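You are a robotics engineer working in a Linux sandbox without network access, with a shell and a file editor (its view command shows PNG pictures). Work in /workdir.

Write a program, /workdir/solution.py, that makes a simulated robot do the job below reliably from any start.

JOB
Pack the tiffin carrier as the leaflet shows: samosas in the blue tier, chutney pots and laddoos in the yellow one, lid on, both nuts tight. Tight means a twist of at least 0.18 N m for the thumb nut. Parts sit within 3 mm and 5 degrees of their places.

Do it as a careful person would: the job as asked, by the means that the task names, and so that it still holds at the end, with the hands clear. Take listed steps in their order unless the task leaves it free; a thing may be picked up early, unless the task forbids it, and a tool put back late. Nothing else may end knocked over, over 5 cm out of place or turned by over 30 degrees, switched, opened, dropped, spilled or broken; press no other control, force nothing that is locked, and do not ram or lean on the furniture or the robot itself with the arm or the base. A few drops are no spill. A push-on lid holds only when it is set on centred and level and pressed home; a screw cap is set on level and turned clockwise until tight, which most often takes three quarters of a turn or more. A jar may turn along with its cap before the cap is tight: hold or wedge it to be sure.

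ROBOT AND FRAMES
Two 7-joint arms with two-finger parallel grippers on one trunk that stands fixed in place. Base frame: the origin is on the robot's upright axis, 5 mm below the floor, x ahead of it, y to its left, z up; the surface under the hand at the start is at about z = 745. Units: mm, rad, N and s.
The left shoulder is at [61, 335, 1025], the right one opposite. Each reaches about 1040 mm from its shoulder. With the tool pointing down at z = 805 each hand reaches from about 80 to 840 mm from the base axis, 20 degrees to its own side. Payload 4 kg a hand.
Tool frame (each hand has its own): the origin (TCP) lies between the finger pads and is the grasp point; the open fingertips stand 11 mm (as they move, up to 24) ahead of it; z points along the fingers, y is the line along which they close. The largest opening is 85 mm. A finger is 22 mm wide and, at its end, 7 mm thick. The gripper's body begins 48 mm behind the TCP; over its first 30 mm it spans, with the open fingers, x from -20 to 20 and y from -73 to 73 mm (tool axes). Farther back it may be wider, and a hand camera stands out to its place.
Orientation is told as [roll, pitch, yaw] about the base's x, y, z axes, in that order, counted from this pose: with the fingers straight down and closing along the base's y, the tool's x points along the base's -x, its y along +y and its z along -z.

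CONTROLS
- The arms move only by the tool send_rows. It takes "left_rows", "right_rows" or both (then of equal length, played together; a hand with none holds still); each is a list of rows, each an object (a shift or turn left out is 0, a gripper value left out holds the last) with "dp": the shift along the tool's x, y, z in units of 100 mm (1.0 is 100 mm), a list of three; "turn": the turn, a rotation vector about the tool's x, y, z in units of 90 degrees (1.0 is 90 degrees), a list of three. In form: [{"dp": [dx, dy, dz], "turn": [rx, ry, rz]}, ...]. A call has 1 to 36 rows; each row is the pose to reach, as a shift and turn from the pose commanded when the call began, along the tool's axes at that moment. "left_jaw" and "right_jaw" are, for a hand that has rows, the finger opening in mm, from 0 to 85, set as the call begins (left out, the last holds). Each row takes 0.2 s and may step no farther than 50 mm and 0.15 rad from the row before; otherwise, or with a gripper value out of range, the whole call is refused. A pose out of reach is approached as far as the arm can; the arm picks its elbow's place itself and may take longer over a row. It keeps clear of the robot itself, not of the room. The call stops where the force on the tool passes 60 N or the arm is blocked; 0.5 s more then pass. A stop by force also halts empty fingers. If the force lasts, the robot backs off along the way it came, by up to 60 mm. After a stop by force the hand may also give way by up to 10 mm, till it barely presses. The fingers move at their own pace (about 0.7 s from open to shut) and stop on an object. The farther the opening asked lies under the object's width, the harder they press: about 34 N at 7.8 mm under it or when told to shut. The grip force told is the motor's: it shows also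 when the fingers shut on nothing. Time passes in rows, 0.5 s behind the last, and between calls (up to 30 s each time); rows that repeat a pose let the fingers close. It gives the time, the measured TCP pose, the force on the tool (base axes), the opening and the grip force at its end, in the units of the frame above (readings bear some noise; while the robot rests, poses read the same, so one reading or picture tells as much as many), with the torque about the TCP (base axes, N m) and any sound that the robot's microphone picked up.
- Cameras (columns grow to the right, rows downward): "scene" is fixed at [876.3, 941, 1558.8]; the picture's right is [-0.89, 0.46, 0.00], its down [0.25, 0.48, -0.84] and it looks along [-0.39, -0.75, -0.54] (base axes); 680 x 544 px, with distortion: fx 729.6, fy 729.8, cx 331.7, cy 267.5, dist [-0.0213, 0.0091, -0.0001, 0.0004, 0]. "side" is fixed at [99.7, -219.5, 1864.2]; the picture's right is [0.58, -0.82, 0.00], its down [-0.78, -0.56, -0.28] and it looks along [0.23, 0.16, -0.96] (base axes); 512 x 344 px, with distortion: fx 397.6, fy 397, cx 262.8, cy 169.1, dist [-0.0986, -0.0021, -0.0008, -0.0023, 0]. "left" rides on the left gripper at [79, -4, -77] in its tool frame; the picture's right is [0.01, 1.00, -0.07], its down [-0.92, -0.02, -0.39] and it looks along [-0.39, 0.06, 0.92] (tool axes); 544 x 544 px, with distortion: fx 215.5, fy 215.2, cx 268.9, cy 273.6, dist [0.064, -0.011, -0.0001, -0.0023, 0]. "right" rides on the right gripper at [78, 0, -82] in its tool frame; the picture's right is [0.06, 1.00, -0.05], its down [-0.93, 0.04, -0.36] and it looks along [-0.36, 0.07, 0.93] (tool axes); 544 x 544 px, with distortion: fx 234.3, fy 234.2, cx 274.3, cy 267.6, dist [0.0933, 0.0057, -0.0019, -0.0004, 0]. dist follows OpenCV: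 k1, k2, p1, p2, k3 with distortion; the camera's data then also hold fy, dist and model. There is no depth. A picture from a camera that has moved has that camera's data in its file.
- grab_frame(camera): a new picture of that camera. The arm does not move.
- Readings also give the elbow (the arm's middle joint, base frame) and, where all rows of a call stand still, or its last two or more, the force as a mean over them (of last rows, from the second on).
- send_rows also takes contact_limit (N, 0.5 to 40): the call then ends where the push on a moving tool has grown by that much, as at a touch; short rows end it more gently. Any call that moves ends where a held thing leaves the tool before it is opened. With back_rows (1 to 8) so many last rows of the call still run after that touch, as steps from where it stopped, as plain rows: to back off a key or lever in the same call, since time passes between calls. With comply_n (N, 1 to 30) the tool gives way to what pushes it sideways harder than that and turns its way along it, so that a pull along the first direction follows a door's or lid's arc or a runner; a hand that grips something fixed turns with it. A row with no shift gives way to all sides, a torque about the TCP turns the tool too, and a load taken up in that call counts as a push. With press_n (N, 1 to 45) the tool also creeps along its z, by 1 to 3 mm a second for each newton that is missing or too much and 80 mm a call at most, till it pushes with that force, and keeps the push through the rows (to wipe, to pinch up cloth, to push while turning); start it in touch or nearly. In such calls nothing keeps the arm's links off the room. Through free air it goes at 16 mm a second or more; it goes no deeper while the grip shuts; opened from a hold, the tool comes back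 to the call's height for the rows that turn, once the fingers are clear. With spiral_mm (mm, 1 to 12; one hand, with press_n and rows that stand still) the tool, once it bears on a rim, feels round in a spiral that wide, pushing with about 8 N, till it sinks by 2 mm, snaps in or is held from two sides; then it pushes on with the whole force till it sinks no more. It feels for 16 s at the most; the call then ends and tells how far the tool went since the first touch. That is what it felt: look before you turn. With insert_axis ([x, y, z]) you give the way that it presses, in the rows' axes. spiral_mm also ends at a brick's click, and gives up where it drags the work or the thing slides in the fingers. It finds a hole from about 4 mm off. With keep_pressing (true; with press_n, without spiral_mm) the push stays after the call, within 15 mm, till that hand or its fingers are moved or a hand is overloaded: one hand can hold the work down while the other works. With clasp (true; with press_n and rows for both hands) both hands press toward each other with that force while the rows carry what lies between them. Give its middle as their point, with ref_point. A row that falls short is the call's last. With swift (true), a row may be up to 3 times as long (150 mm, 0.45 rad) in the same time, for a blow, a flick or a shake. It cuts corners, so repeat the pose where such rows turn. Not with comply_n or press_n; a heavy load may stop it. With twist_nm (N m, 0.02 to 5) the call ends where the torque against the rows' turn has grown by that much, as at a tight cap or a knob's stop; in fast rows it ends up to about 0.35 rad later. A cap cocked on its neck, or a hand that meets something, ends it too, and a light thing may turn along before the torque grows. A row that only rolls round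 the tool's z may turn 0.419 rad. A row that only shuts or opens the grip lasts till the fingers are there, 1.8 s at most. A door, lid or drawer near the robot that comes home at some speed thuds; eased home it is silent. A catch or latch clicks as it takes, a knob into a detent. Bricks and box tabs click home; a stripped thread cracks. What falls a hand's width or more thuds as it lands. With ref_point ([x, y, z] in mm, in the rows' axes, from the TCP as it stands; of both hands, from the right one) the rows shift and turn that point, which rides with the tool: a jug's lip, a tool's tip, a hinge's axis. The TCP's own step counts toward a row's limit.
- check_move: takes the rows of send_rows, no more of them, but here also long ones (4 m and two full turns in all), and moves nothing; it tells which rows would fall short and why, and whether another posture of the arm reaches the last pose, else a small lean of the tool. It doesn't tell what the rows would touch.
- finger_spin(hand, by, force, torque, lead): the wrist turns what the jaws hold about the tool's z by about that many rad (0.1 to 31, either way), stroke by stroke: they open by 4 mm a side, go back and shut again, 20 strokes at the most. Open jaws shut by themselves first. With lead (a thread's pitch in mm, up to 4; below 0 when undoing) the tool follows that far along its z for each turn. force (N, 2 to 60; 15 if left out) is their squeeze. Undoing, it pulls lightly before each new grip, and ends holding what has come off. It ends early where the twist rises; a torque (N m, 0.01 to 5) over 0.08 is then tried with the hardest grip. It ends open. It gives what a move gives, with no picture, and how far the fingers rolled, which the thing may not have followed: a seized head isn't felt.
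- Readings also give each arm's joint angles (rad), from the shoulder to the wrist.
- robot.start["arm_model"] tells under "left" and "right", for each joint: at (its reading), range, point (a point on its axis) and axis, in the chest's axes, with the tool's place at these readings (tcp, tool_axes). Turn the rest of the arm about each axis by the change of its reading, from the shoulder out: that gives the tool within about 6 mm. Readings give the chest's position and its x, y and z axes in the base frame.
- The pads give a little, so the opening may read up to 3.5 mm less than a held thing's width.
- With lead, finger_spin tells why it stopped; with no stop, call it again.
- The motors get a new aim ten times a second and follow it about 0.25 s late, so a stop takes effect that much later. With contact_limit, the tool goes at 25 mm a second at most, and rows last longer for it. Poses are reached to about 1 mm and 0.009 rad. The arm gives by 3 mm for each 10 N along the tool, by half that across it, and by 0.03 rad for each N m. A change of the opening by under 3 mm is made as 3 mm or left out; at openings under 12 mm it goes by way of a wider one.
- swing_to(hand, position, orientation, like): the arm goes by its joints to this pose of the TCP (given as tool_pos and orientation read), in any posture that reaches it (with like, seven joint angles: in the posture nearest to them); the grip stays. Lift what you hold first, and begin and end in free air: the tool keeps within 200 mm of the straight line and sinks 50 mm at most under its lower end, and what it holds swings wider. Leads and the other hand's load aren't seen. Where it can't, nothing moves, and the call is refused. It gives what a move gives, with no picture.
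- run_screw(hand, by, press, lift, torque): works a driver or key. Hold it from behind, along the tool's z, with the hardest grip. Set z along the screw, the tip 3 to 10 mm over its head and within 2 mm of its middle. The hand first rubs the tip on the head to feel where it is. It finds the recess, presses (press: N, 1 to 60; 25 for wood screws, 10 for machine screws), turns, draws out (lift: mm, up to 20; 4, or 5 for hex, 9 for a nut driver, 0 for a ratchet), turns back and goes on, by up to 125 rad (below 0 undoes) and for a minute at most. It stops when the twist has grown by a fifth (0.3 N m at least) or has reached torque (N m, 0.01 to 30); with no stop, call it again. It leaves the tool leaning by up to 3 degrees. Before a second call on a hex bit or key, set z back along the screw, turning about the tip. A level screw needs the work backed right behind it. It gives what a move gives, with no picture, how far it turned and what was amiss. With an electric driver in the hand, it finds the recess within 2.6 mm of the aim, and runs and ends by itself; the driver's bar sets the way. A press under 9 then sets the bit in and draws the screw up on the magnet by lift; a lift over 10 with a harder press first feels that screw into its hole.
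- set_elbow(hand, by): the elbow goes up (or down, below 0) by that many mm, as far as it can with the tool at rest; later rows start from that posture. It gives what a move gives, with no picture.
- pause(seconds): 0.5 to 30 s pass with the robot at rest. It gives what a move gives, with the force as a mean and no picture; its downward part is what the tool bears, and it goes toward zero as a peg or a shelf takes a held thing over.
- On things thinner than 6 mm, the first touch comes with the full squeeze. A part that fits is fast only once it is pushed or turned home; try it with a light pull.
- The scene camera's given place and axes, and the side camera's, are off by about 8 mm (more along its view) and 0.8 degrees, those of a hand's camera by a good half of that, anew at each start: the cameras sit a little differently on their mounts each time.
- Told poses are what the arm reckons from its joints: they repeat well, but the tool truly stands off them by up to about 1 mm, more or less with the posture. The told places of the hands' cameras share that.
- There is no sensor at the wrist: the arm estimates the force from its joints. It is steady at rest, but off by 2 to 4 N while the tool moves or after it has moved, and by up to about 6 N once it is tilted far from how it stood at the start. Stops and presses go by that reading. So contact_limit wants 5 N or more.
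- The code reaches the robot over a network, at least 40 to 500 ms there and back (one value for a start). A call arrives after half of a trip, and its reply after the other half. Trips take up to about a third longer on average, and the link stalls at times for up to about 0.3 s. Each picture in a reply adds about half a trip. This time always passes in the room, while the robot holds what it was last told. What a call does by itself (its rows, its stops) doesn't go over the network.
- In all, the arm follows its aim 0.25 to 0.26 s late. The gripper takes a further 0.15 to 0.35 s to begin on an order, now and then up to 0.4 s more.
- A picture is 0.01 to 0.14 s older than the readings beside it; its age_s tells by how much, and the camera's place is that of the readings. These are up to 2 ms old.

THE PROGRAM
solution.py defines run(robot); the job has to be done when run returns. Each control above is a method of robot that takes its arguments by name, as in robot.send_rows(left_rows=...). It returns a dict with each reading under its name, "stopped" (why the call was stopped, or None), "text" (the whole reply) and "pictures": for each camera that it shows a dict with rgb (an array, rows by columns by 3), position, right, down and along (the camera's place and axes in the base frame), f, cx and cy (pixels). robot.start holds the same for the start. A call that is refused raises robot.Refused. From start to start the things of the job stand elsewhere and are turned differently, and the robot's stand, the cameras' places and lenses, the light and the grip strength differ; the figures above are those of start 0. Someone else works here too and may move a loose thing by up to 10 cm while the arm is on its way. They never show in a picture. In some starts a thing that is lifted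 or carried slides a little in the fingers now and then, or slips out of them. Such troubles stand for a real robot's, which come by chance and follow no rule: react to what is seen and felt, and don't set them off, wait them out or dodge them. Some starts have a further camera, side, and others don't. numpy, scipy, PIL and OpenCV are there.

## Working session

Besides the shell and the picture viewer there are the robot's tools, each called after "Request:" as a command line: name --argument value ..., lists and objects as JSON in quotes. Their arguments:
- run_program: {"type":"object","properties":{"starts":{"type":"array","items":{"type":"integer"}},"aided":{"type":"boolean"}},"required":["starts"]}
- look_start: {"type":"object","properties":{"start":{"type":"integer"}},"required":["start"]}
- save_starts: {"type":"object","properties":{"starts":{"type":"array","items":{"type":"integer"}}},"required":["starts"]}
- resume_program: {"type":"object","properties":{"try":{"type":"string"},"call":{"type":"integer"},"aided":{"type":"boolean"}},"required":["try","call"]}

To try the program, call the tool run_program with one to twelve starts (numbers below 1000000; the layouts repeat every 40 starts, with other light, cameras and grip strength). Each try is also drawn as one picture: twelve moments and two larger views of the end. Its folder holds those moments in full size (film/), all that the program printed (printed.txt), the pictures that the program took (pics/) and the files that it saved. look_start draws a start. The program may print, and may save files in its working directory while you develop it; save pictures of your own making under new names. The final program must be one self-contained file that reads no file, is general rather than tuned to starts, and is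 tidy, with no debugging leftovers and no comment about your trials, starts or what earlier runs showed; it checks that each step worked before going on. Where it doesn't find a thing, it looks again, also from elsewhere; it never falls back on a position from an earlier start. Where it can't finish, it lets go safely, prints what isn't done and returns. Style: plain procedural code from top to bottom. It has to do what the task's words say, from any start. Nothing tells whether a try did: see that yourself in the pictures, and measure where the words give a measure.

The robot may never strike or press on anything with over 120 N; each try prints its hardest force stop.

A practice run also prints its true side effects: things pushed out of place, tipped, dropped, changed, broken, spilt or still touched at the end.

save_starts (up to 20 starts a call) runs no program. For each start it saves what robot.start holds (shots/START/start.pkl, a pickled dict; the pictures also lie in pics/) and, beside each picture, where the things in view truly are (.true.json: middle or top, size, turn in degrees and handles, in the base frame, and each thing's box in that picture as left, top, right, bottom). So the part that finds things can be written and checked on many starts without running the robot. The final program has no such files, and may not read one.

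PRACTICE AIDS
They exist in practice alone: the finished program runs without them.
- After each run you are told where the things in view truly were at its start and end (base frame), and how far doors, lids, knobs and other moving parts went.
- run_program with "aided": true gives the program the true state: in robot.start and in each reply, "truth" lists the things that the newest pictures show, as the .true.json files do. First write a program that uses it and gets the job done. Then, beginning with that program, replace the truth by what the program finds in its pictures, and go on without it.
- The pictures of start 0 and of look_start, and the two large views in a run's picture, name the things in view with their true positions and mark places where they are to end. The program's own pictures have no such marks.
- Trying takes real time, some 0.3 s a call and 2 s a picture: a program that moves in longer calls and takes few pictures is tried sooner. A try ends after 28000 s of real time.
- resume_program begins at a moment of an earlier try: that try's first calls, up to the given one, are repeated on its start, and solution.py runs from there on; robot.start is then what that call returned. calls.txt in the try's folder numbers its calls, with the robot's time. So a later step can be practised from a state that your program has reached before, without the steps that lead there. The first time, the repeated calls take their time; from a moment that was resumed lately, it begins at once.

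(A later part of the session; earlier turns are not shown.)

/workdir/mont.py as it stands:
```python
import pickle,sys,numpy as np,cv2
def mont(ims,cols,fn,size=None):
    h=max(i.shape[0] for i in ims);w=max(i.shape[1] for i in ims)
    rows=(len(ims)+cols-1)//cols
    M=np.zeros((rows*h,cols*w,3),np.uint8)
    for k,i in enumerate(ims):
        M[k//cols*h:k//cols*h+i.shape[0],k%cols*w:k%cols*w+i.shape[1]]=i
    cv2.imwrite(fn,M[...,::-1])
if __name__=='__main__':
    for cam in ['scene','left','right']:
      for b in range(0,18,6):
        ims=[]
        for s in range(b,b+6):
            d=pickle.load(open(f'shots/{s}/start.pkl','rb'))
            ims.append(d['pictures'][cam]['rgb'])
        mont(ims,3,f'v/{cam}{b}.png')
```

View /workdir/v/scene0.png

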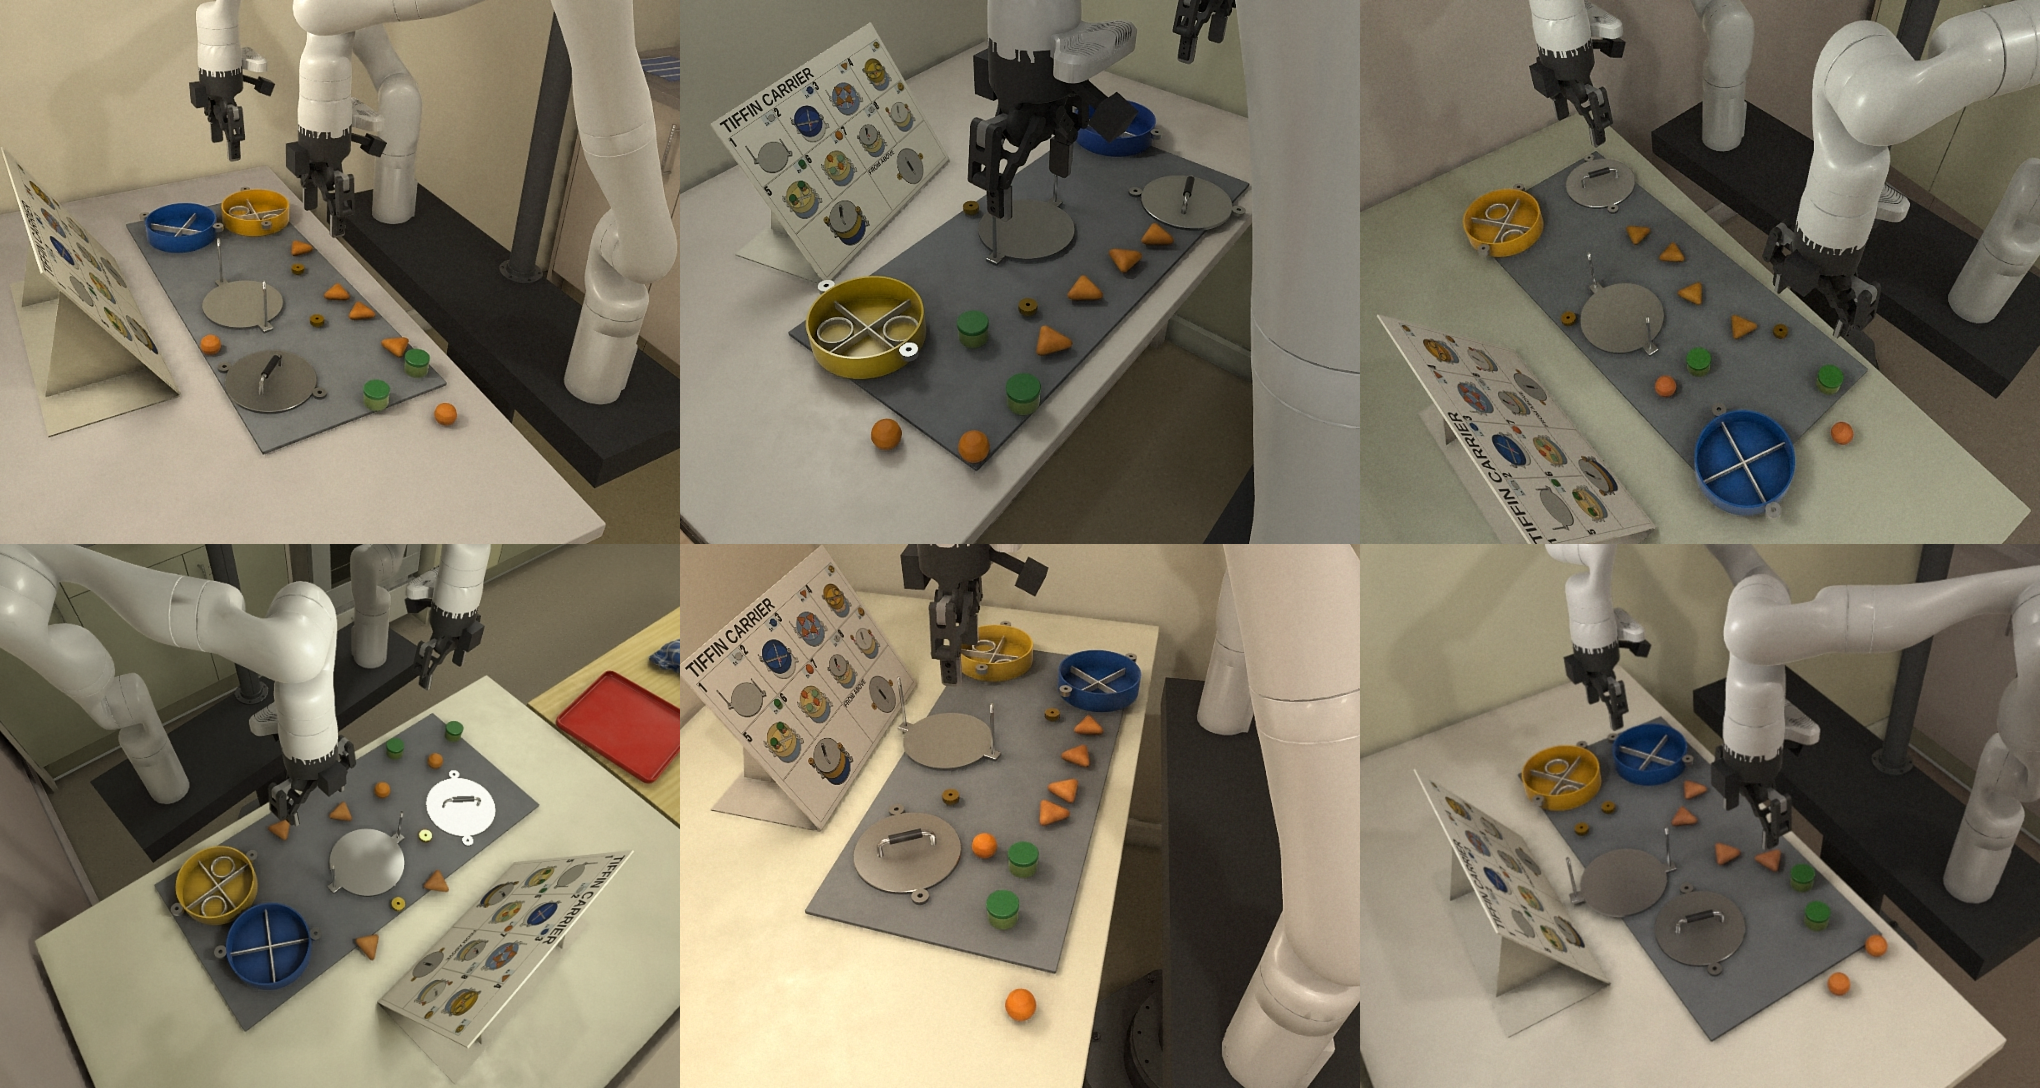

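View /workdir/v/right0.png

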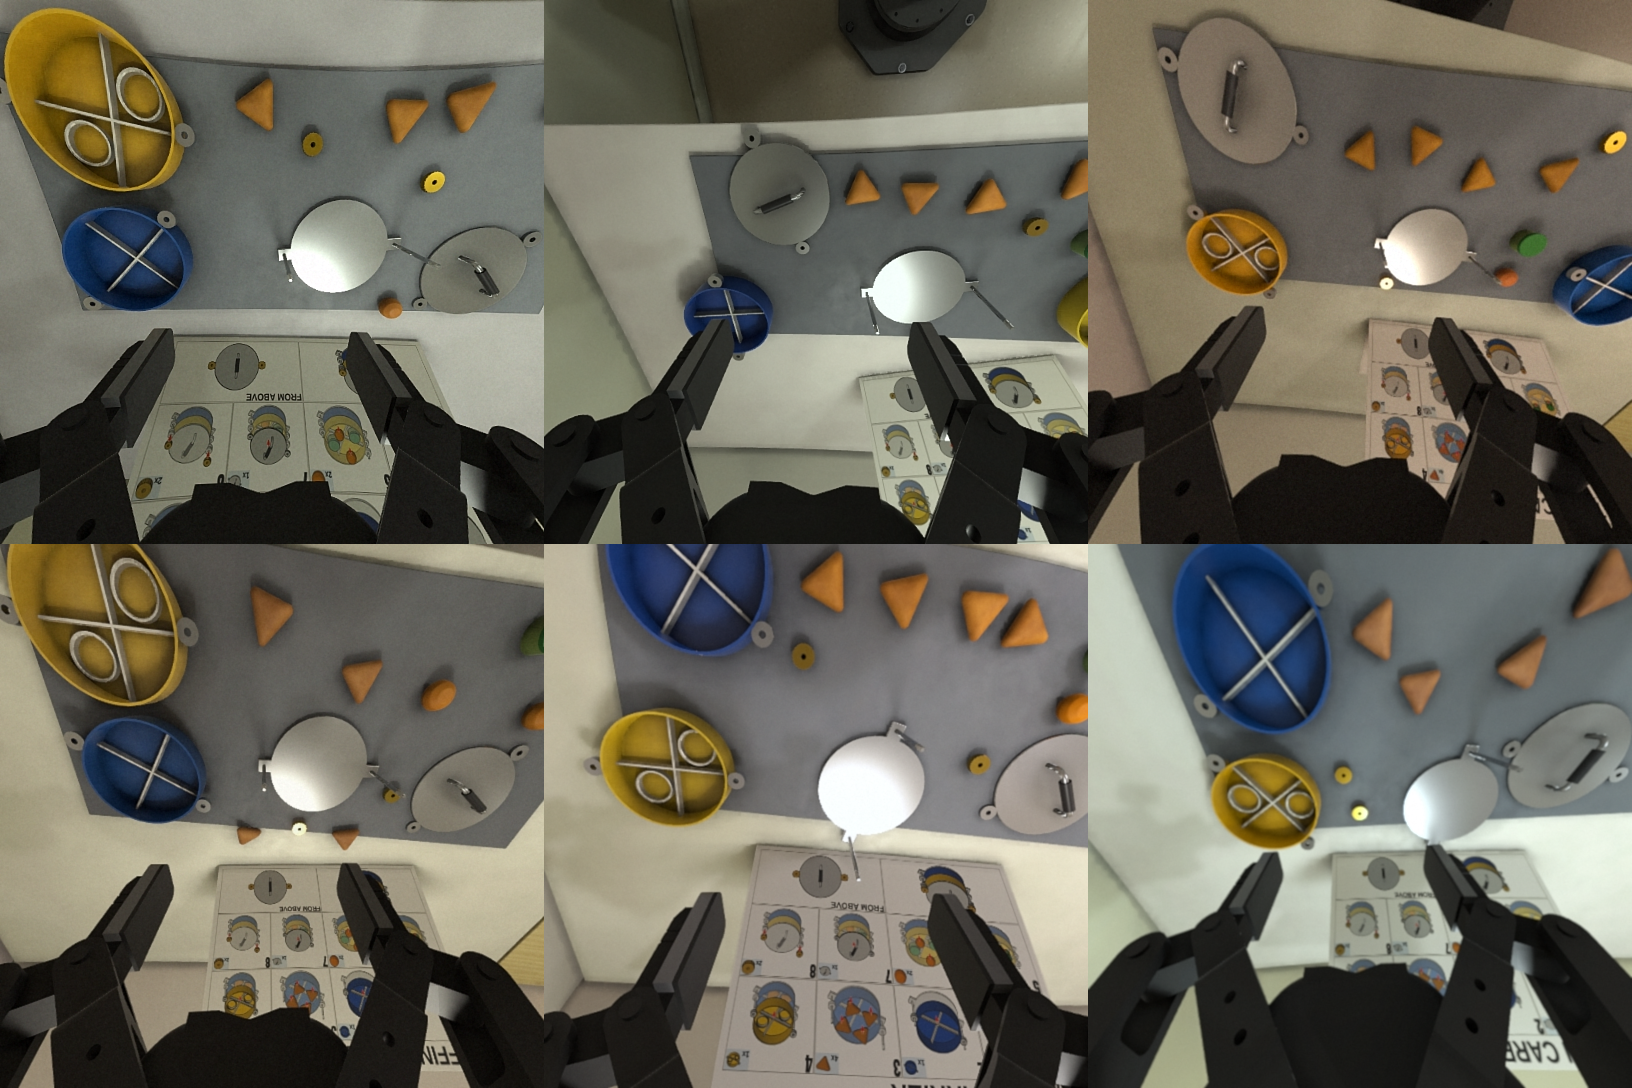

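View /workdir/v/scene6.png

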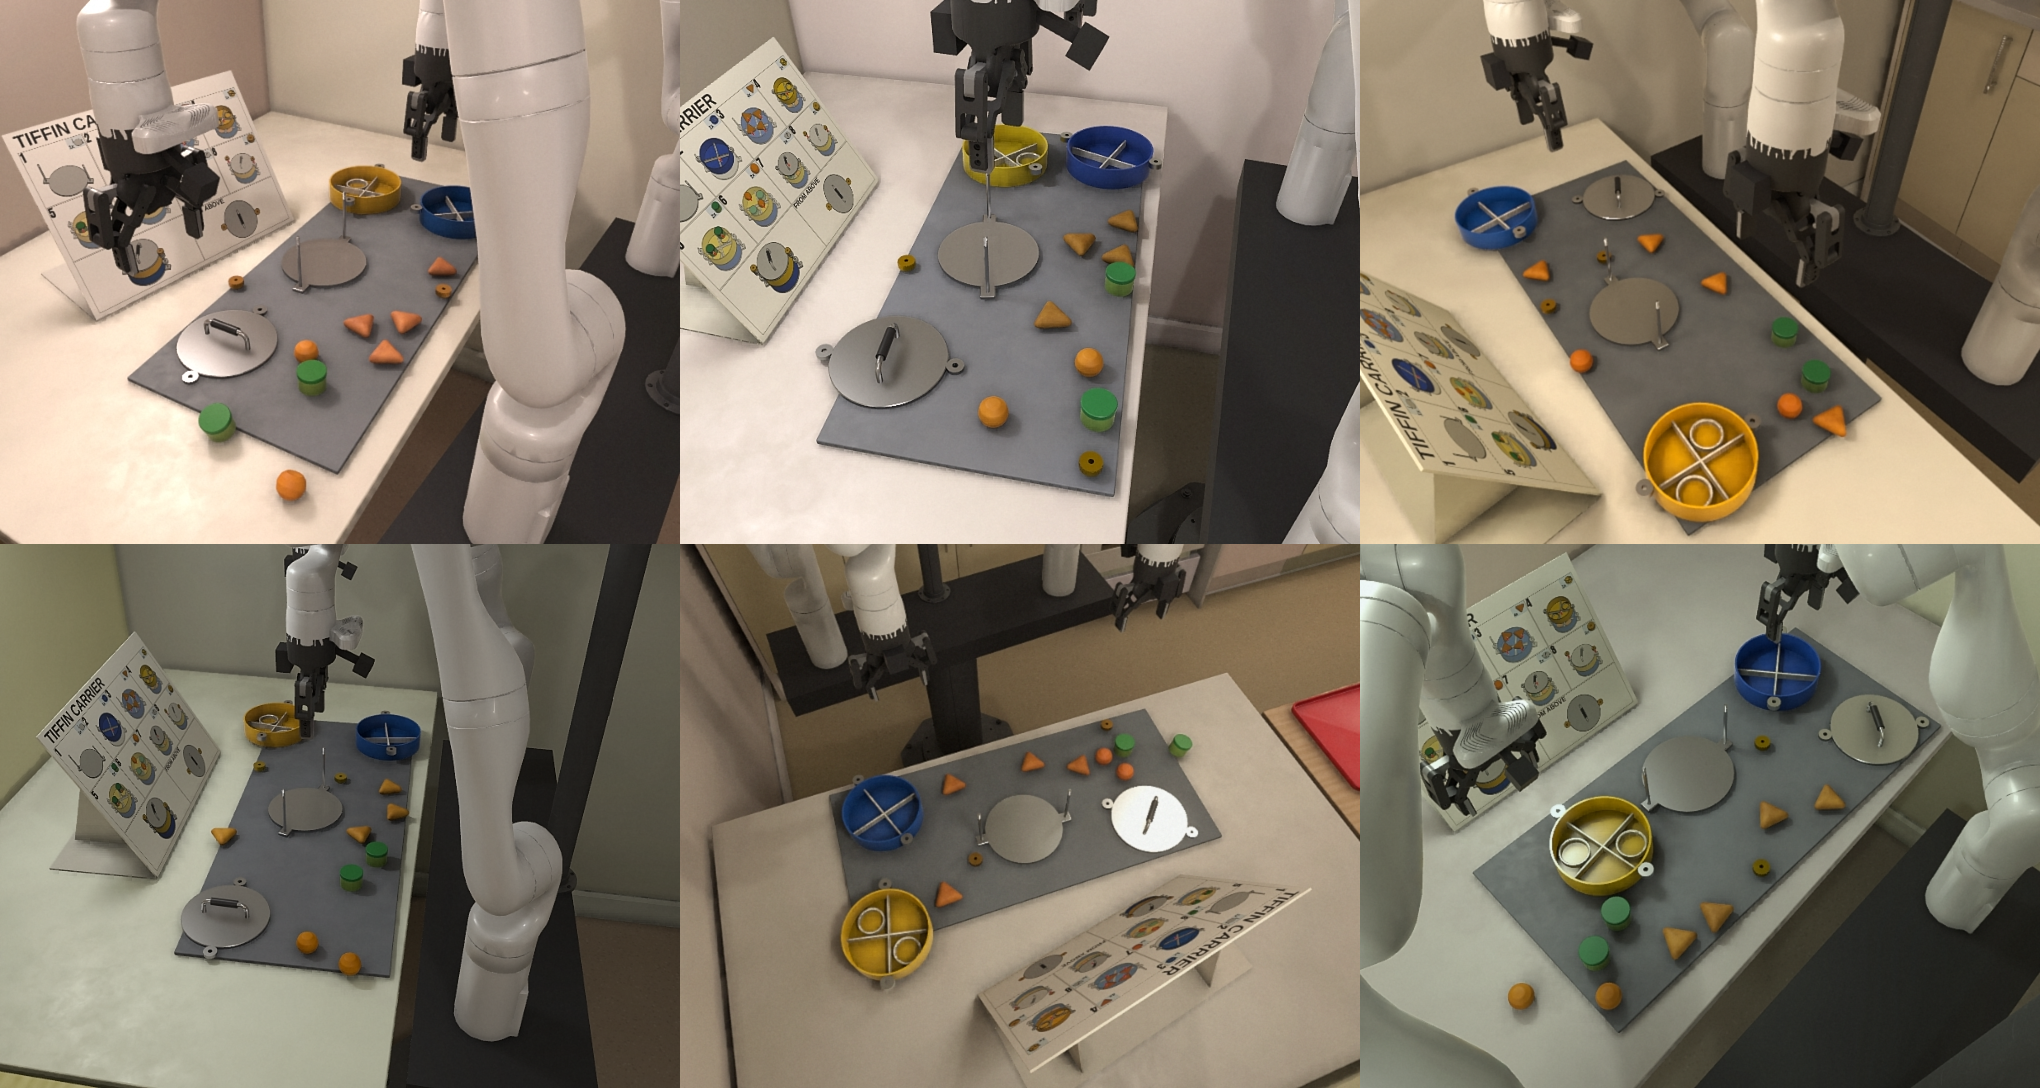

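View /workdir/v/scene12.png

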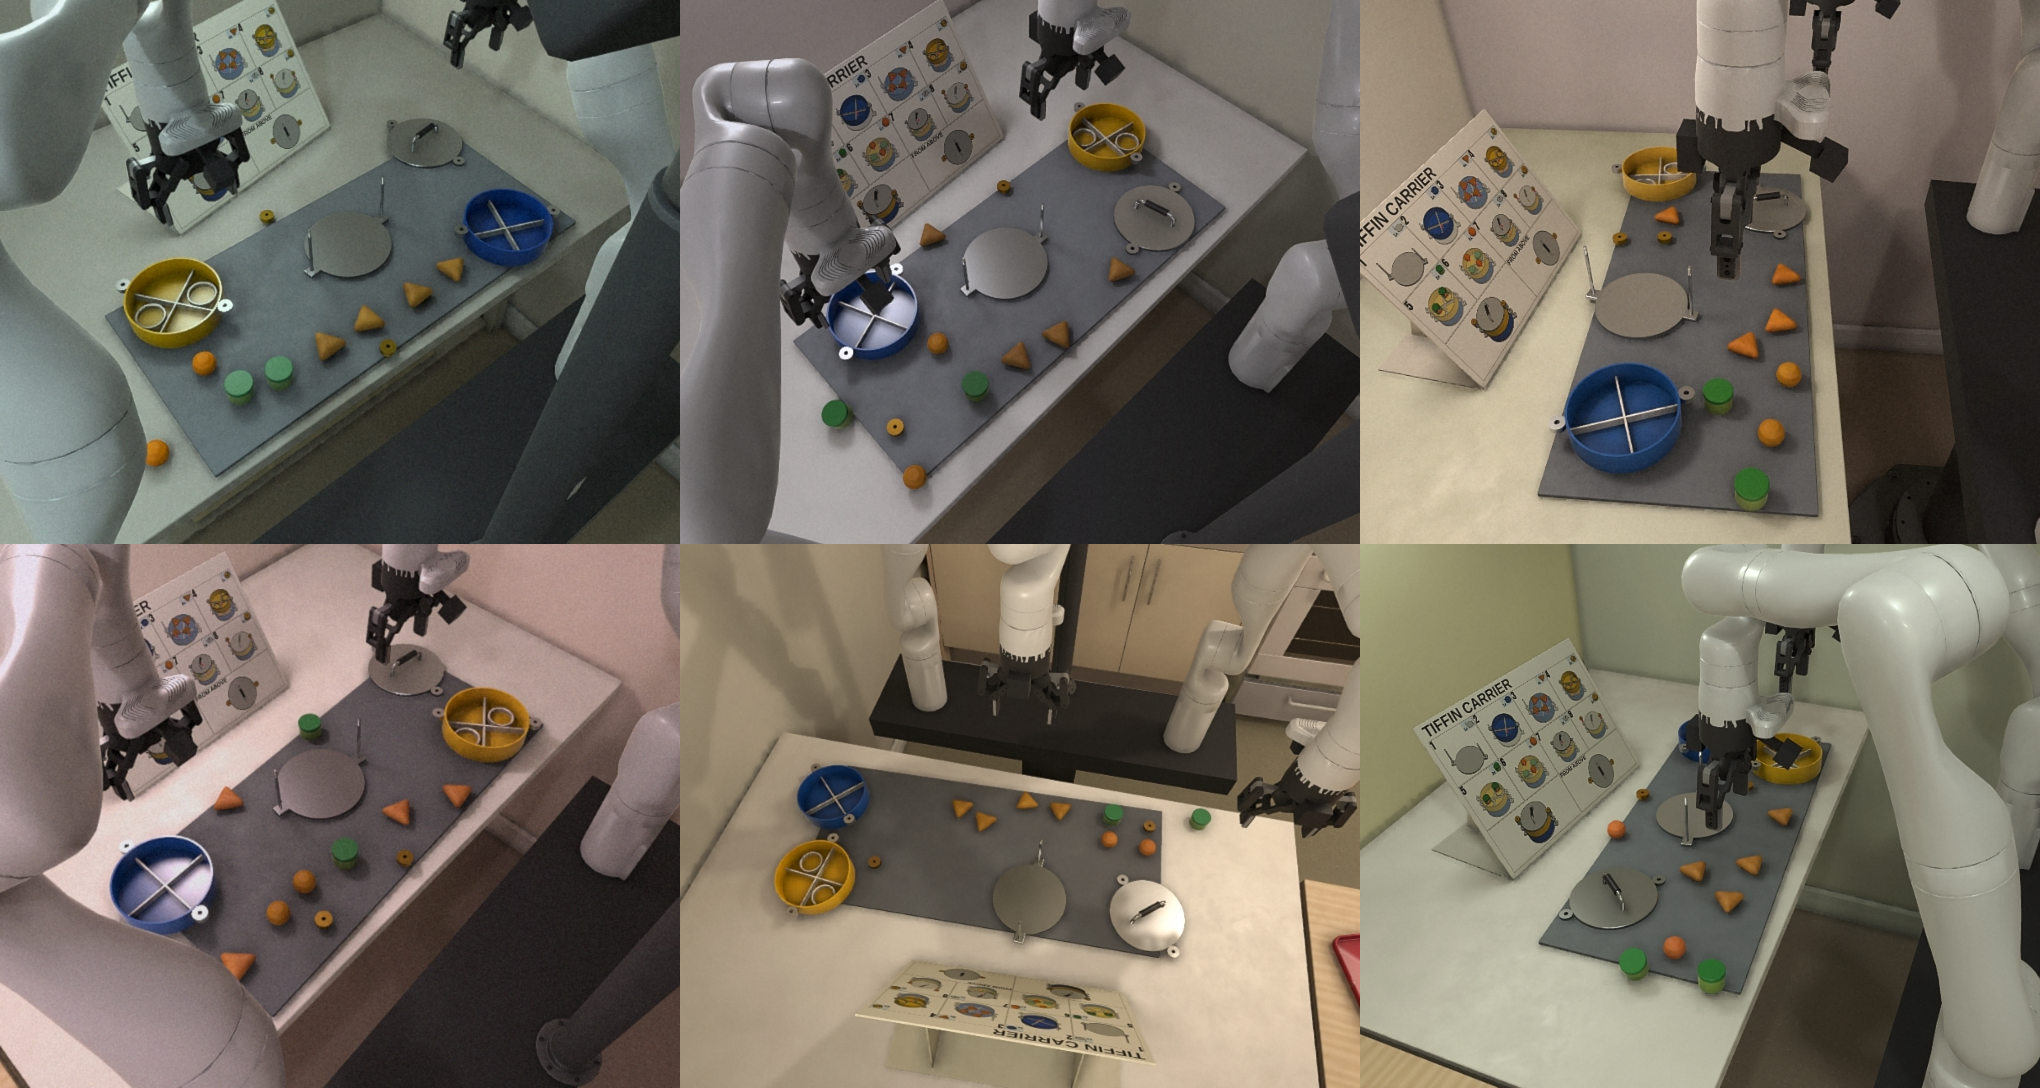

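```bash
cd /workdir; cat > tr.py <<'E'
import json,pickle,glob
def truth(s):
    out=[]
    for f in glob.glob(f'/workdir/shots/{s}/pics/000_*.true.json'):
        for t in json.load(open(f))['things']:
            if not any(o['name']==t['name'] and o['centre']==t['centre'] for o in out): out.append(t)
    return out
def start(s): return pickle.load(open(f'/workdir/shots/{s}/start.pkl','rb'))
E
python3 - <<'E'
from tr import *
import numpy as np
from collections import defaultdict
D=defaultdict(list)
for s in range(20):
    T=truth(s)
    for t in T: D[t['name']].append(t['centre']+t['size']+[t['yaw'],t['tilt']])
    f=[t for t in T if t['name']=='tiffin frame'][0]
    l=[t for t in T if 'leaflet' in t['name']]
    print(s,len(T),f['centre'],f['yaw'],f['size'],[(t['centre'],t['size']) for t in l],[(t['name'],t['tilt']) for t in T if t['tilt']])
for k,v in D.items(): print(k,len(v),np.min(v,0),np.max(v,0))
E
```

```text
0 16 [513.0, -122.0, 806.0] -82.0 [193.0, 151.0, 106.0] [([795.0, -168.0, 889.0], [455.0, 209.0, 287.0])] []
1 15 [645.0, -99.0, 811.0] -85.0 [201.0, 158.0, 111.0] [] []
2 15 [555.0, -103.0, 794.0] -95.0 [194.0, 152.0, 106.0] [] [('laddoo', 140)]
3 16 [524.0, -133.0, 811.0] -93.0 [198.0, 155.0, 109.0] [([831.0, -109.0, 878.0], [411.0, 188.0, 259.0])] [('samosa', 30)]
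4 16 [550.0, -176.0, 801.0] 163.0 [204.0, 160.0, 112.0] [([775.0, -155.0, 873.0], [429.0, 197.0, 271.0])] []
5 16 [591.0, -16.0, 803.0] 170.0 [201.0, 157.0, 110.0] [([793.0, -40.0, 864.0], [390.0, 179.0, 247.0])] [('laddoo', 11)]
6 15 [538.0, 45.0, 804.0] -79.0 [193.0, 151.0, 106.0] [] [('chutney pot', 15), ('laddoo', 139)]
7 15 [525.0, -53.0, 796.0] -71.0 [195.0, 153.0, 107.0] [] []
8 16 [445.0, -94.0, 791.0] -94.0 [190.0, 149.0, 104.0] [([771.0, -63.0, 869.0], [438.0, 201.0, 277.0])] []
9 16 [421.0, -118.0, 797.0] -106.0 [189.0, 148.0, 104.0] [([750.0, -91.0, 877.0], [443.0, 203.0, 280.0])] []
10 15 [729.0, -93.0, 808.0] -97.0 [201.0, 158.0, 111.0] [] [('chutney pot', 14)]
11 16 [515.0, -210.0, 807.0] -92.0 [196.0, 154.0, 108.0] [([791.0, -73.0, 868.0], [388.0, 178.0, 245.0])] []
12 15 [490.0, -196.0, 809.0] -82.0 [198.0, 155.0, 109.0] [] []
13 16 [489.0, -157.0, 804.0] -93.0 [194.0, 152.0, 107.0] [([803.0, -158.0, 874.0], [415.0, 190.0, 262.0])] [('chutney pot', 13)]
14 15 [671.0, 26.0, 797.0] 173.0 [199.0, 156.0, 109.0] [] []
15 16 [511.0, -106.0, 811.0] -98.0 [199.0, 156.0, 109.0] [([829.0, -58.0, 871.0], [389.0, 178.0, 245.0])] []
16 15 [562.0, 36.0, 797.0] -3.0 [191.0, 150.0, 105.0] [] []
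17 15 [648.0, -176.0, 812.0] -74.0 [201.0, 158.0, 110.0] [] [('chutney pot', 18)]
18 16 [594.0, -167.0, 811.0] 172.0 [200.0, 157.0, 110.0] [([821.0, -273.0, 877.0], [408.0, 187.0, 258.0])] []
19 15 [530.0, -181.0, 795.0] 1.0 [197.0, 154.0, 108.0] [] []
tiffin frame 20 [ 421. -210.  791.  189.  148.  104. -106.    0.] [729.  45. 812. 204. 160. 112. 173.   0.]
blue tier 20 [ 289. -475.  758.  191.  148.   39. -179.    0.] [734. 260. 778. 206. 160.  42. 127.   0.]
yellow tier 20 [ 361. -512.  758.  191.  148.   39. -163.    0.] [830. 224. 778. 206. 160.  42. 176.   0.]
samosa 80 [ 236. -322.  749.   49.   44.   20. -178.    0.] [804. 261. 768.  53.  47.  22. 168.  30.]
chutney pot 40 [ 261. -184.  752.   41.   41.   31. -171.    0.] [688. 427. 774.  44.  44.  33. 178.  18.]
laddoo 40 [ 268.  -57.  750.   35.   35.   30. -165.    0.] [763. 442. 773.  38.  38.  32. 174. 140.]
tiffin lid 20 [ 299. -502.  758.  191.  148.   38. -170.    0.] [814. 300. 777. 206. 160.  41. 173.   0.]
thumb nut 40 [ 275. -341.  746.   25.   25.   14. -173.    0.] [779. 265. 765.  27.  27.  15. 176.   0.]
grey pastry board 20 [ 390. -223.  735.  741.  333.    7.  -96.    0.] [695.  27. 754. 793. 360.   8. -82.   0.]
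tiffin carrier leaflet 10 [ 750. -273.  864.  388.  178.  245.  -99.    0.] [831. -40. 889. 455. 209. 287. -84.   0.]
```

```bash
cd /workdir; cat > lib0.py <<'E'
import numpy as np, cv2, pickle, time
from scipy.spatial.transform import Rotation as Rot
DOWN=np.diag([-1.,1.,-1.])
def ori(yaw=0,pitch=0,roll=0):
    return Rot.from_euler('xyz',[roll,pitch,yaw]).as_matrix()@DOWN
S={}
def pose(h,r=None):
    r=r or S['r']
    o=r[h+'_orientation']
    return np.array(r[h+'_tool_pos'],float),ori(o[2],o[1],o[0])
def rows_to(p0,R0,p,R,step=40,astep=0.13):
    d=R0.T@(np.array(p)-p0); w=Rot.from_matrix(R0.T@R).as_rotvec()
    n=int(max(1,np.ceil(np.linalg.norm(d)/step),np.ceil(np.linalg.norm(w)/astep)))
    return [dict(dp=list(d*k/n/100),turn=list(w*k/n/(np.pi/2))) for k in range(1,n+1)]
def go(robot,h,p,R,jaw=None,step=40,hold=0,**kw):
    p0,R0=pose(h)
    rows=rows_to(p0,R0,p,R,step)
    rows+=rows[-1:]*hold
    a={h+'_rows':rows}
    if jaw is not None: a[h+'_jaw']=jaw
    t=time.time()
    r=robot.send_rows(**a,**kw); S['r']=r
    p1,R1=pose(h)
    print(h,'go',np.round(p,1),'err',np.round(p1-p,1),np.round(Rot.from_matrix(R1@R.T).as_rotvec(),3),'F',r[h+'_wrist_force'],'w',r[h+'_grip_width'],r[h+'_finger_force'],r['stopped'],list(r['pictures']),r['clock'],round(time.time()-t,1))
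    return r
def snap(robot,cam,name):
    t=time.time()
    r=robot.grab_frame(camera=cam)
    pickle.dump(r,open(name+'.pkl','wb'))
    print('snap',name,round(time.time()-t,1))
    return r
E
cat lib0.py > solution.py; cat >> solution.py <<'E'
def run(robot):
    S['r']=robot.start
    T=robot.start['truth']
    print(T)
    h='right'
    r=go(robot,h,[560,-240,1020],ori(0,-0.55))
    print(r['text'])
    for i,(x,y,z) in enumerate([(745,-310,965),(745,-170,965),(745,-40,965),(700,-40,900),(700,-170,900),(700,-310,900),(660,-280,850),(660,-70,860)]):
        if i==1: go(robot,'left',[400,350,1040],ori())
        go(robot,h,[x,y,z],ori(0,-0.55))
        r=snap(robot,h,f'leaf{i}')
    print(r['text'])
    go(robot,h,[560,-122,920],ori())
    for n,p in dict(frame=[540,-122,880],blue=[560,-426,850],yellow=[390,-422,850],sam=[365,-248,800],nut=[400,-181,795],pot=[440,216,810],lid=[570,97,850],lad=[630,-20,810]).items():
        go(robot,h,[p[0],p[1],920],ori())
        go(robot,h,p,ori())
        snap(robot,h,n)
        go(robot,h,[p[0],p[1],920],ori())
E
```

```text
(no output)
```

Request:
run_program --starts '[0]' --aided true

```text
start 0: the program ran to its end; ended at 59 s after 51 calls; force stops 0; side effects: none; picture: runs/002_start0/film.png
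truly, at the start (base frame, mm): tiffin frame middle [513.0, -122.0, 806.0], turned -82.0 degrees; blue tier middle [537.0, -426.0, 772.0], turned -41.0 degrees; yellow tier middle [366.0, -422.0, 772.0], turned 84.0 degrees; samosa middle [333.0, 4.0, 763.0], turned -77.0 degrees; samosa middle [344.0, -71.0, 763.0], turned -90.0 degrees; samosa middle [323.0, 114.0, 763.0], turned -137.0 degrees; samosa middle [339.0, -248.0, 763.0], turned -57.0 degrees; chutney pot middle [416.0, 216.0, 768.0], turned 120.0 degrees; laddoo middle [334.0, 292.0, 760.0], turned -80.0 degrees; chutney pot middle [316.0, 178.0, 768.0], turned -73.0 degrees; laddoo middle [611.0, -20.0, 768.0], turned 145.0 degrees; tiffin lid middle [548.0, 97.0, 772.0], turned -47.0 degrees; thumb nut middle [411.0, -9.0, 760.0], turned 142.0 degrees; thumb nut middle [371.0, -181.0, 760.0], turned -52.0 degrees; grey pastry board middle [461.0, -151.0, 749.0], turned -89.0 degrees; tiffin carrier leaflet middle [795.0, -168.0, 889.0], turned -90.0 degrees
truly, at the end (base frame, mm): tiffin frame middle [513.0, -122.0, 806.0], turned -82.0 degrees; blue tier middle [537.0, -426.0, 772.0], turned -41.0 degrees; yellow tier middle [366.0, -422.0, 772.0], turned 84.0 degrees; samosa middle [333.0, 4.0, 763.0], turned -77.0 degrees; samosa middle [344.0, -71.0, 763.0], turned -90.0 degrees; samosa middle [323.0, 114.0, 763.0], turned -137.0 degrees; samosa middle [339.0, -248.0, 763.0], turned -57.0 degrees; chutney pot middle [416.0, 216.0, 768.0], turned 120.0 degrees; laddoo middle [334.0, 292.0, 760.0], turned -80.0 degrees; chutney pot middle [316.0, 178.0, 768.0], turned -73.0 degrees; laddoo middle [611.0, -20.0, 768.0], turned 145.0 degrees; tiffin lid middle [548.0, 97.0, 772.0], turned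 -47.0 degrees; thumb nut middle [411.0, -9.0, 760.0], turned 142.0 degrees; thumb nut middle [371.0, -181.0, 760.0], turned -52.0 degrees; tiffin carrier leaflet middle [795.0, -168.0, 889.0], turned -90.0 degrees; grey pastry board middle [461.0, -151.0, 749.0], turned -89.0 degrees
26  920] err [ 0.  -0.5  0.1] [ 0.004  0.002 -0.   ] F [0.7, 0.4, 0.5] w 85.2 0.0 None [] 28.1 1.4
right go [ 560 -426  850] err [ 0.5  0.6 -0.2] [-0.007 -0.002  0.004] F [-0.8, -0.3, 1.2] w 85.2 0.0 None [] 29.1 0.6
snap blue 0.5
right go [ 560 -426  920] err [-0.3 -0.6  0.3] [ 0.005 -0.002 -0.004] F [-0.2, -1.7, -0.7] w 85.2 0.1 None [] 30.2 0.6
right go [ 390 -422  920] err [-0.3 -0.6 -0.8] [-0.007 -0.002 -0.004] F [1.2, 0.3, -0.1] w 85.2 0.0 None [] 31.9 1.0
right go [ 390 -422  850] err [0.6 1.6 0.2] [0.006 0.004 0.004] F [0.5, -1.5, 1.2] w 85.2 0.1 None [] 32.9 0.8
snap yellow 0.5
right go [ 390 -422  920] err [-0.8 -0.4  0.7] [ 0.002 -0.004  0.003] F [0.0, -0.4, 0.3] w 85.2 0.0 None [] 34.0 0.6
right go [ 365 -248  920] err [ 0.4 -0.3 -1.2] [-0.005  0.002  0.002] F [1.5, -1.7, -0.6] w 85.2 0.1 None [] 35.8 1.0
right go [ 365 -248  800] err [-0.4  0.4  0.3] [-0.003  0.005  0.002] F [-0.8, 0.0, -0.3] w 85.2 0.0 None [] 37.0 0.6
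snap sam 0.7
right go [ 365 -248  920] err [-0.4 -0.7 -0.4] [ 0.005 -0.004 -0.007] F [0.8, -1.8, -0.4] w 85.2 0.3 None [] 38.3 0.7
right go [ 400 -181  920] err [ 0.6 -0.4  0. ] [-0.002  0.003  0.001] F [1.6, -0.5, 0.6] w 85.2 0.0 None [] 39.4 0.6
right go [ 400 -181  795] err [-0.3  0.7  0. ] [ 0.002 -0.004  0.002] F [1.8, -0.6, 2.1] w 85.2 0.2 None [] 40.9 0.8
snap nut 0.5
right go [ 400 -181  920] err [ 0.4 -0.3  0. ] [-0.002 -0.     0.002] F [1.1, -0.5, 0.5] w 85.2 0.2 None [] 42.5 0.8
right go [440 216 920] err [ 1.6 -0.5  1.2] [-0.    -0.002 -0.003] F [0.7, 1.6, -0.3] w 85.2 0.0 None [] 45.9 2.1
right go [440 216 810] err [-0.2  0.4 -0.4] [ 0.     0.    -0.005] F [0.9, -1.4, 0.8] w 85.2 0.1 None [] 47.8 1.1
snap pot 0.7
right go [440 216 920] err [ 0.5 -0.6 -0.5] [ 0.    -0.002  0.005] F [0.6, -0.8, 1.7] w 85.2 0.0 None [] 50.0 1.2
right go [570  97 920] err [-1.2  2.1 -0.4] [0.002 0.003 0.003] F [0.8, -0.2, 0.4] w 85.2 0.0 None [] 52.3 1.2
right go [570  97 850] err [ 0.3 -0.7  0.3] [ 0.     0.002 -0.005] F [1.2, -0.6, 2.1] w 85.2 0.0 None [] 53.3 0.5
snap lid 0.7
right go [570  97 920] err [-0.5 -0.4 -0.5] [0.004 0.    0.005] F [1.3, -1.4, -1.3] w 85.2 0.0 None [] 54.4 0.6
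right go [630 -20 920] err [-0.1 -0.6  1.2] [-0.    -0.002 -0.003] F [0.7, -2.6, 1.1] w 85.2 0.0 None [] 55.9 0.9
right go [630 -20 810] err [-0.2  0.3  0.4] [-0.009  0.    -0.004] F [0.2, -0.8, 0.5] w 85.2 0.1 None [] 57.3 0.8
snap lad 0.5
right go [630 -20 920] err [ 1.  -0.9 -0.4] [0.003 0.002 0.002] F [2.4, -0.6, -0.8] w 85.2 0.1 None [] 59.3 1.1
```

```bash
cd /workdir; ls runs/002_start0 runs/002_start0/pics; cut -c1-400 runs/002_start0/printed.txt | head -60; python3 - <<'E'
import pickle,cv2
from mont import mont
d='runs/002_start0/'
L=lambda n: pickle.load(open(d+n+'.pkl','rb'))['pictures']['right']['rgb']
mont([L(f'leaf{i}')[:400][::-1,::-1] for i in [2,1,0,3,4,5,7,6]],3,'v/a.png')
mont([L(n) for n in 'frame blue yellow sam nut pot lid lad'.split()],4,'v/b.png')
E
```

```text
runs/002_start0:
blue.pkl
calls.txt
film
film.png
frame.pkl
lad.pkl
leaf0.pkl
leaf1.pkl
leaf2.pkl
leaf3.pkl
leaf4.pkl
leaf5.pkl
leaf6.pkl
leaf7.pkl
lid.pkl
nut.pkl
pics
pot.pkl
printed.txt
sam.pkl
solution.py
yellow.pkl

runs/002_start0/pics:
000_left.json
000_left.png
000_right.json
000_right.png
000_scene.json
000_scene.png
000_side.json
000_side.png
003_right.json
003_right.png
007_right.json
007_right.png
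009_right.json
009_right.png
012_right.json
012_right.png
014_right.json
014_right.png
016_right.json
016_right.png
018_right.json
018_right.png
021_right.json
021_right.png
025_right.json
025_right.png
030_right.json
030_right.png
035_right.json
035_right.png
040_right.json
040_right.png
044_right.json
044_right.png
050_right.json
050_right.png
055_right.json
055_right.png
059_right.json
059_right.png
[{'name': 'tiffin frame', 'centre': [513.0, -122.0, 806.0], 'size': [193.0, 151.0, 106.0], 'yaw': -82.0, 'tilt': 0, 'foot_top_z': [753.0, 858.0]}, {'name': 'blue tier', 'centre': [537.0, -426.0, 772.0], 'size': [195.0, 151.0, 40.0], 'yaw': -41.0, 'tilt': 0, 'foot_top_z': [753.0, 792.0]}, {'name': 'yellow tier', 'centre': [366.0, -422.0, 772.0], 'size': [195.0, 151.0, 40.0], 'yaw': 84.0, 'tilt': 0,
right go [ 560 -240 1020] err [-0.2  0.2 -0.3] [ 0.    -0.     0.002] F [-0.5, -0.9, -0.7] w 85.2 0.1 None [] 1.7 1.0
clock: 1.7
left_tool_pos: [451.5, 89.1, 1038.7]
left_orientation: [0.0, 0.0, 0.0]
left_wrist_force: [0.4, -0.6, 0.3]
left_torque: [0.08, 0.03, 0.02]
left_grip_width: 85.2
left_finger_force: 0.0
left_joint angles: [0.234, 0.415, -0.48, 1.407, 0.192, 1.365, 2.423]
left_elbow: [224.2, 296.9, 1411.0]
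right_tool_pos: [559.8, -239.8, 1019.7]
right_orientation: [0.0, -0.55, 0.002]
right_wrist_force: [-0.5, -0.9, -0.7]
right_torque: [-0.07, -0.04, 0.19]
right_grip_width: 85.2
right_finger_force: 0.1
right_joint angles: [-0.559, 0.351, -1.058, 1.88, 0.831, 0.71, 2.203]
right_elbow: [173.9, -410.9, 1422.0]
right joints allow a turn about the tool's z of: [6.283, -1.222]
chest position: [0.2, 0.0, 1024.9]
chest axes: [[1.0, 0.0, 0.0], [0.0, 1.0, 0.0], [0.0, 0.0, 1.0]]
right go [ 745 -310  965] err [ 0.1 -1.   1. ] [ 0.002 -0.     0.001] F [-0.6, 0.3, 0.6] w 85.2 0.2 None [] 4.2 1.4
snap leaf0 0.6
left go [ 400  350 1040] err [-0.1  0.5 -0.6] [-0.002 -0.001 -0.   ] F [-0.3, -1.8, -0.4] w 85.2 0.1 None [] 6.8 1.4
right go [ 745 -170  965] err [ 0.3  0.5 -1.2] [-0.003  0.    -0.004] F [1.5, -0.3, -0.3] w 85.2 0.1 None [] 9.1 1.5
snap leaf1 0.5
right go [745 -40 965] err [ 1.  -0.8  1. ] [-0.003  0.    -0.004] F [1.3, -0.4, -1.2] w 85.2 0.0 None [] 11.4 1.1
snap leaf2 0.5
right go [700 -40 900] err [ 0.   0.6 -1.5] [ 0.005 -0.001  0.006] F [0.4, 1.9, 0.4] w 85.2 0.1 None [] 13.5 1.0
snap leaf3 0.7
right go [ 700 -170  900] err [-1.3 -0.2  1. ] [-0.    -0.003 -0.002] F [-1.5, -0.4, 0.0] w 85.2 0.1 None [] 15.0 0.8
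snap leaf4 0.5
right go [ 700 -310  900] err [-0.1  0.1  0. ] [ 0.002  0.004 -0.001] F [1.2, 0.4, 0.9] w 85.2 0.1 None [] 16.5 0.8
snap leaf5 0.5
right go [ 660 -280  850] err [ 0.3 -0.1  0.2] [-0.003 -0.    -0.002] F [2.7, 0.1, -1.9] w 85.2 0.0 None [] 17.8 0.7
snap leaf6 0.5
right go [660 -70 860] err [-0.5 -0.9 -0.2] [-0.002  0.002  0.004] F [0.1, -1.3, 0.3] w 85.2 0.0 None [] 20.4 1.4
snap leaf7 0.7
taken
right go [ 560 -122  920] err [0.  0.1 0.4] [ 0.007 -0.004  0.   ] F [1.7, 0.2, 0.3] w 85.2 0.1 None [] 22.3 1.0
right go [ 540 -122  920] err [-0.4  1.4  0. ] [-0.005  0.003  0.001] F [1.9, -0.2, 1.0] w 85.2 0.0 None [] 23.8 0.8
right go [ 540 -122  880] err [ 0.1 -0.5 -0.8] [-0.002  0.002  0.002] F [0.2, -1.3, 0.6] w 85.2 0.1 None [] 24.8 0.6
snap frame 0.5
right go [ 540 -122  920] err [ 0.  -0.1  0.9] [ 0.002 -0.002 -0.006] F [0.3, 0.2, -1.1] w 85.2 0.0 None [] 25.9 0.6
right go [ 560 -426  920] err [ 0.  -0.5  0.1] [ 0.004  0.002 -0.   ] F [0.7, 0.4, 0.5] w 85.2 0.0 None [] 28.1 1.4
right go [ 560 -426  850] err [ 0.5  0.6 -0.2] [-0.007 -0.002  0.004] F [-0.8, -0.3, 1.2] w 85.2 0.0 None [] 29.1 0.6
snap blue 0.5
right go [ 560 -426  920] err [-0.3 -0.6  0.3] [ 0.005 -0.002 -0.004] F [-0.2, -1.7, -0.7] w 85.2 0.1 None [] 30.2 0.6
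right go [ 390 -422  920] err [-0.3 -0.6 -0.8] [-0.007 -0.002 -0.004] F [1.2, 0.3, -0.1] w 85.2 0.0 None [] 31.9 1.0
right go [ 390 -422  850] err [0.6 1.6 0.2] [0.006 0.004 0.004] F [0.5, -1.5, 1.2] w 85.2 0.1 None [] 32.9 0.8
snap yellow 0.5
right go [ 390 -422  920] err [-0.8 -0.4  0.7] [ 0.002 -0.004  0.003] F [0.0, -0.4, 0.3] w 85.2 0.0 None [] 34.0 0.6
right go [ 365 -248  920] err [ 0.4 -0.3 -1.2] [-0.005  0.002  0.002] F [1.5, -1.7, -0.6] w 85.2 0.1 None [] 35.8 1.0
right go [ 365 -248  800] err [-0.4  0.4  0.3] [-0.003  0.005  0.002] F [-0.8, 0.0, -0.3] w 85.2 0.0 None [] 37.0 0.6
snap sam 0.7
right go [ 365 -248  920] err [-0.4 -0.7 -0.4] [ 0.005 -0.004 -0.007] F [0.8, -1.8, -0.4] w 85.2 0.3 None [] 38.3 0.7
right go [ 400 -181  920] err [ 0.6 -0.4  0. ] [-0.002  0.003  0.001] F [1.6, -0.5, 0.6] w 85.2 0.0 None [] 39.4 0.6
right go [ 400 -181  795] err [-0.3  0.7  0. ] [ 0.002 -0.004  0.002] F [1.8, -0.6, 2.1] w 85.2 0.2 None [] 40.9 0.8
snap nut 0.5
```

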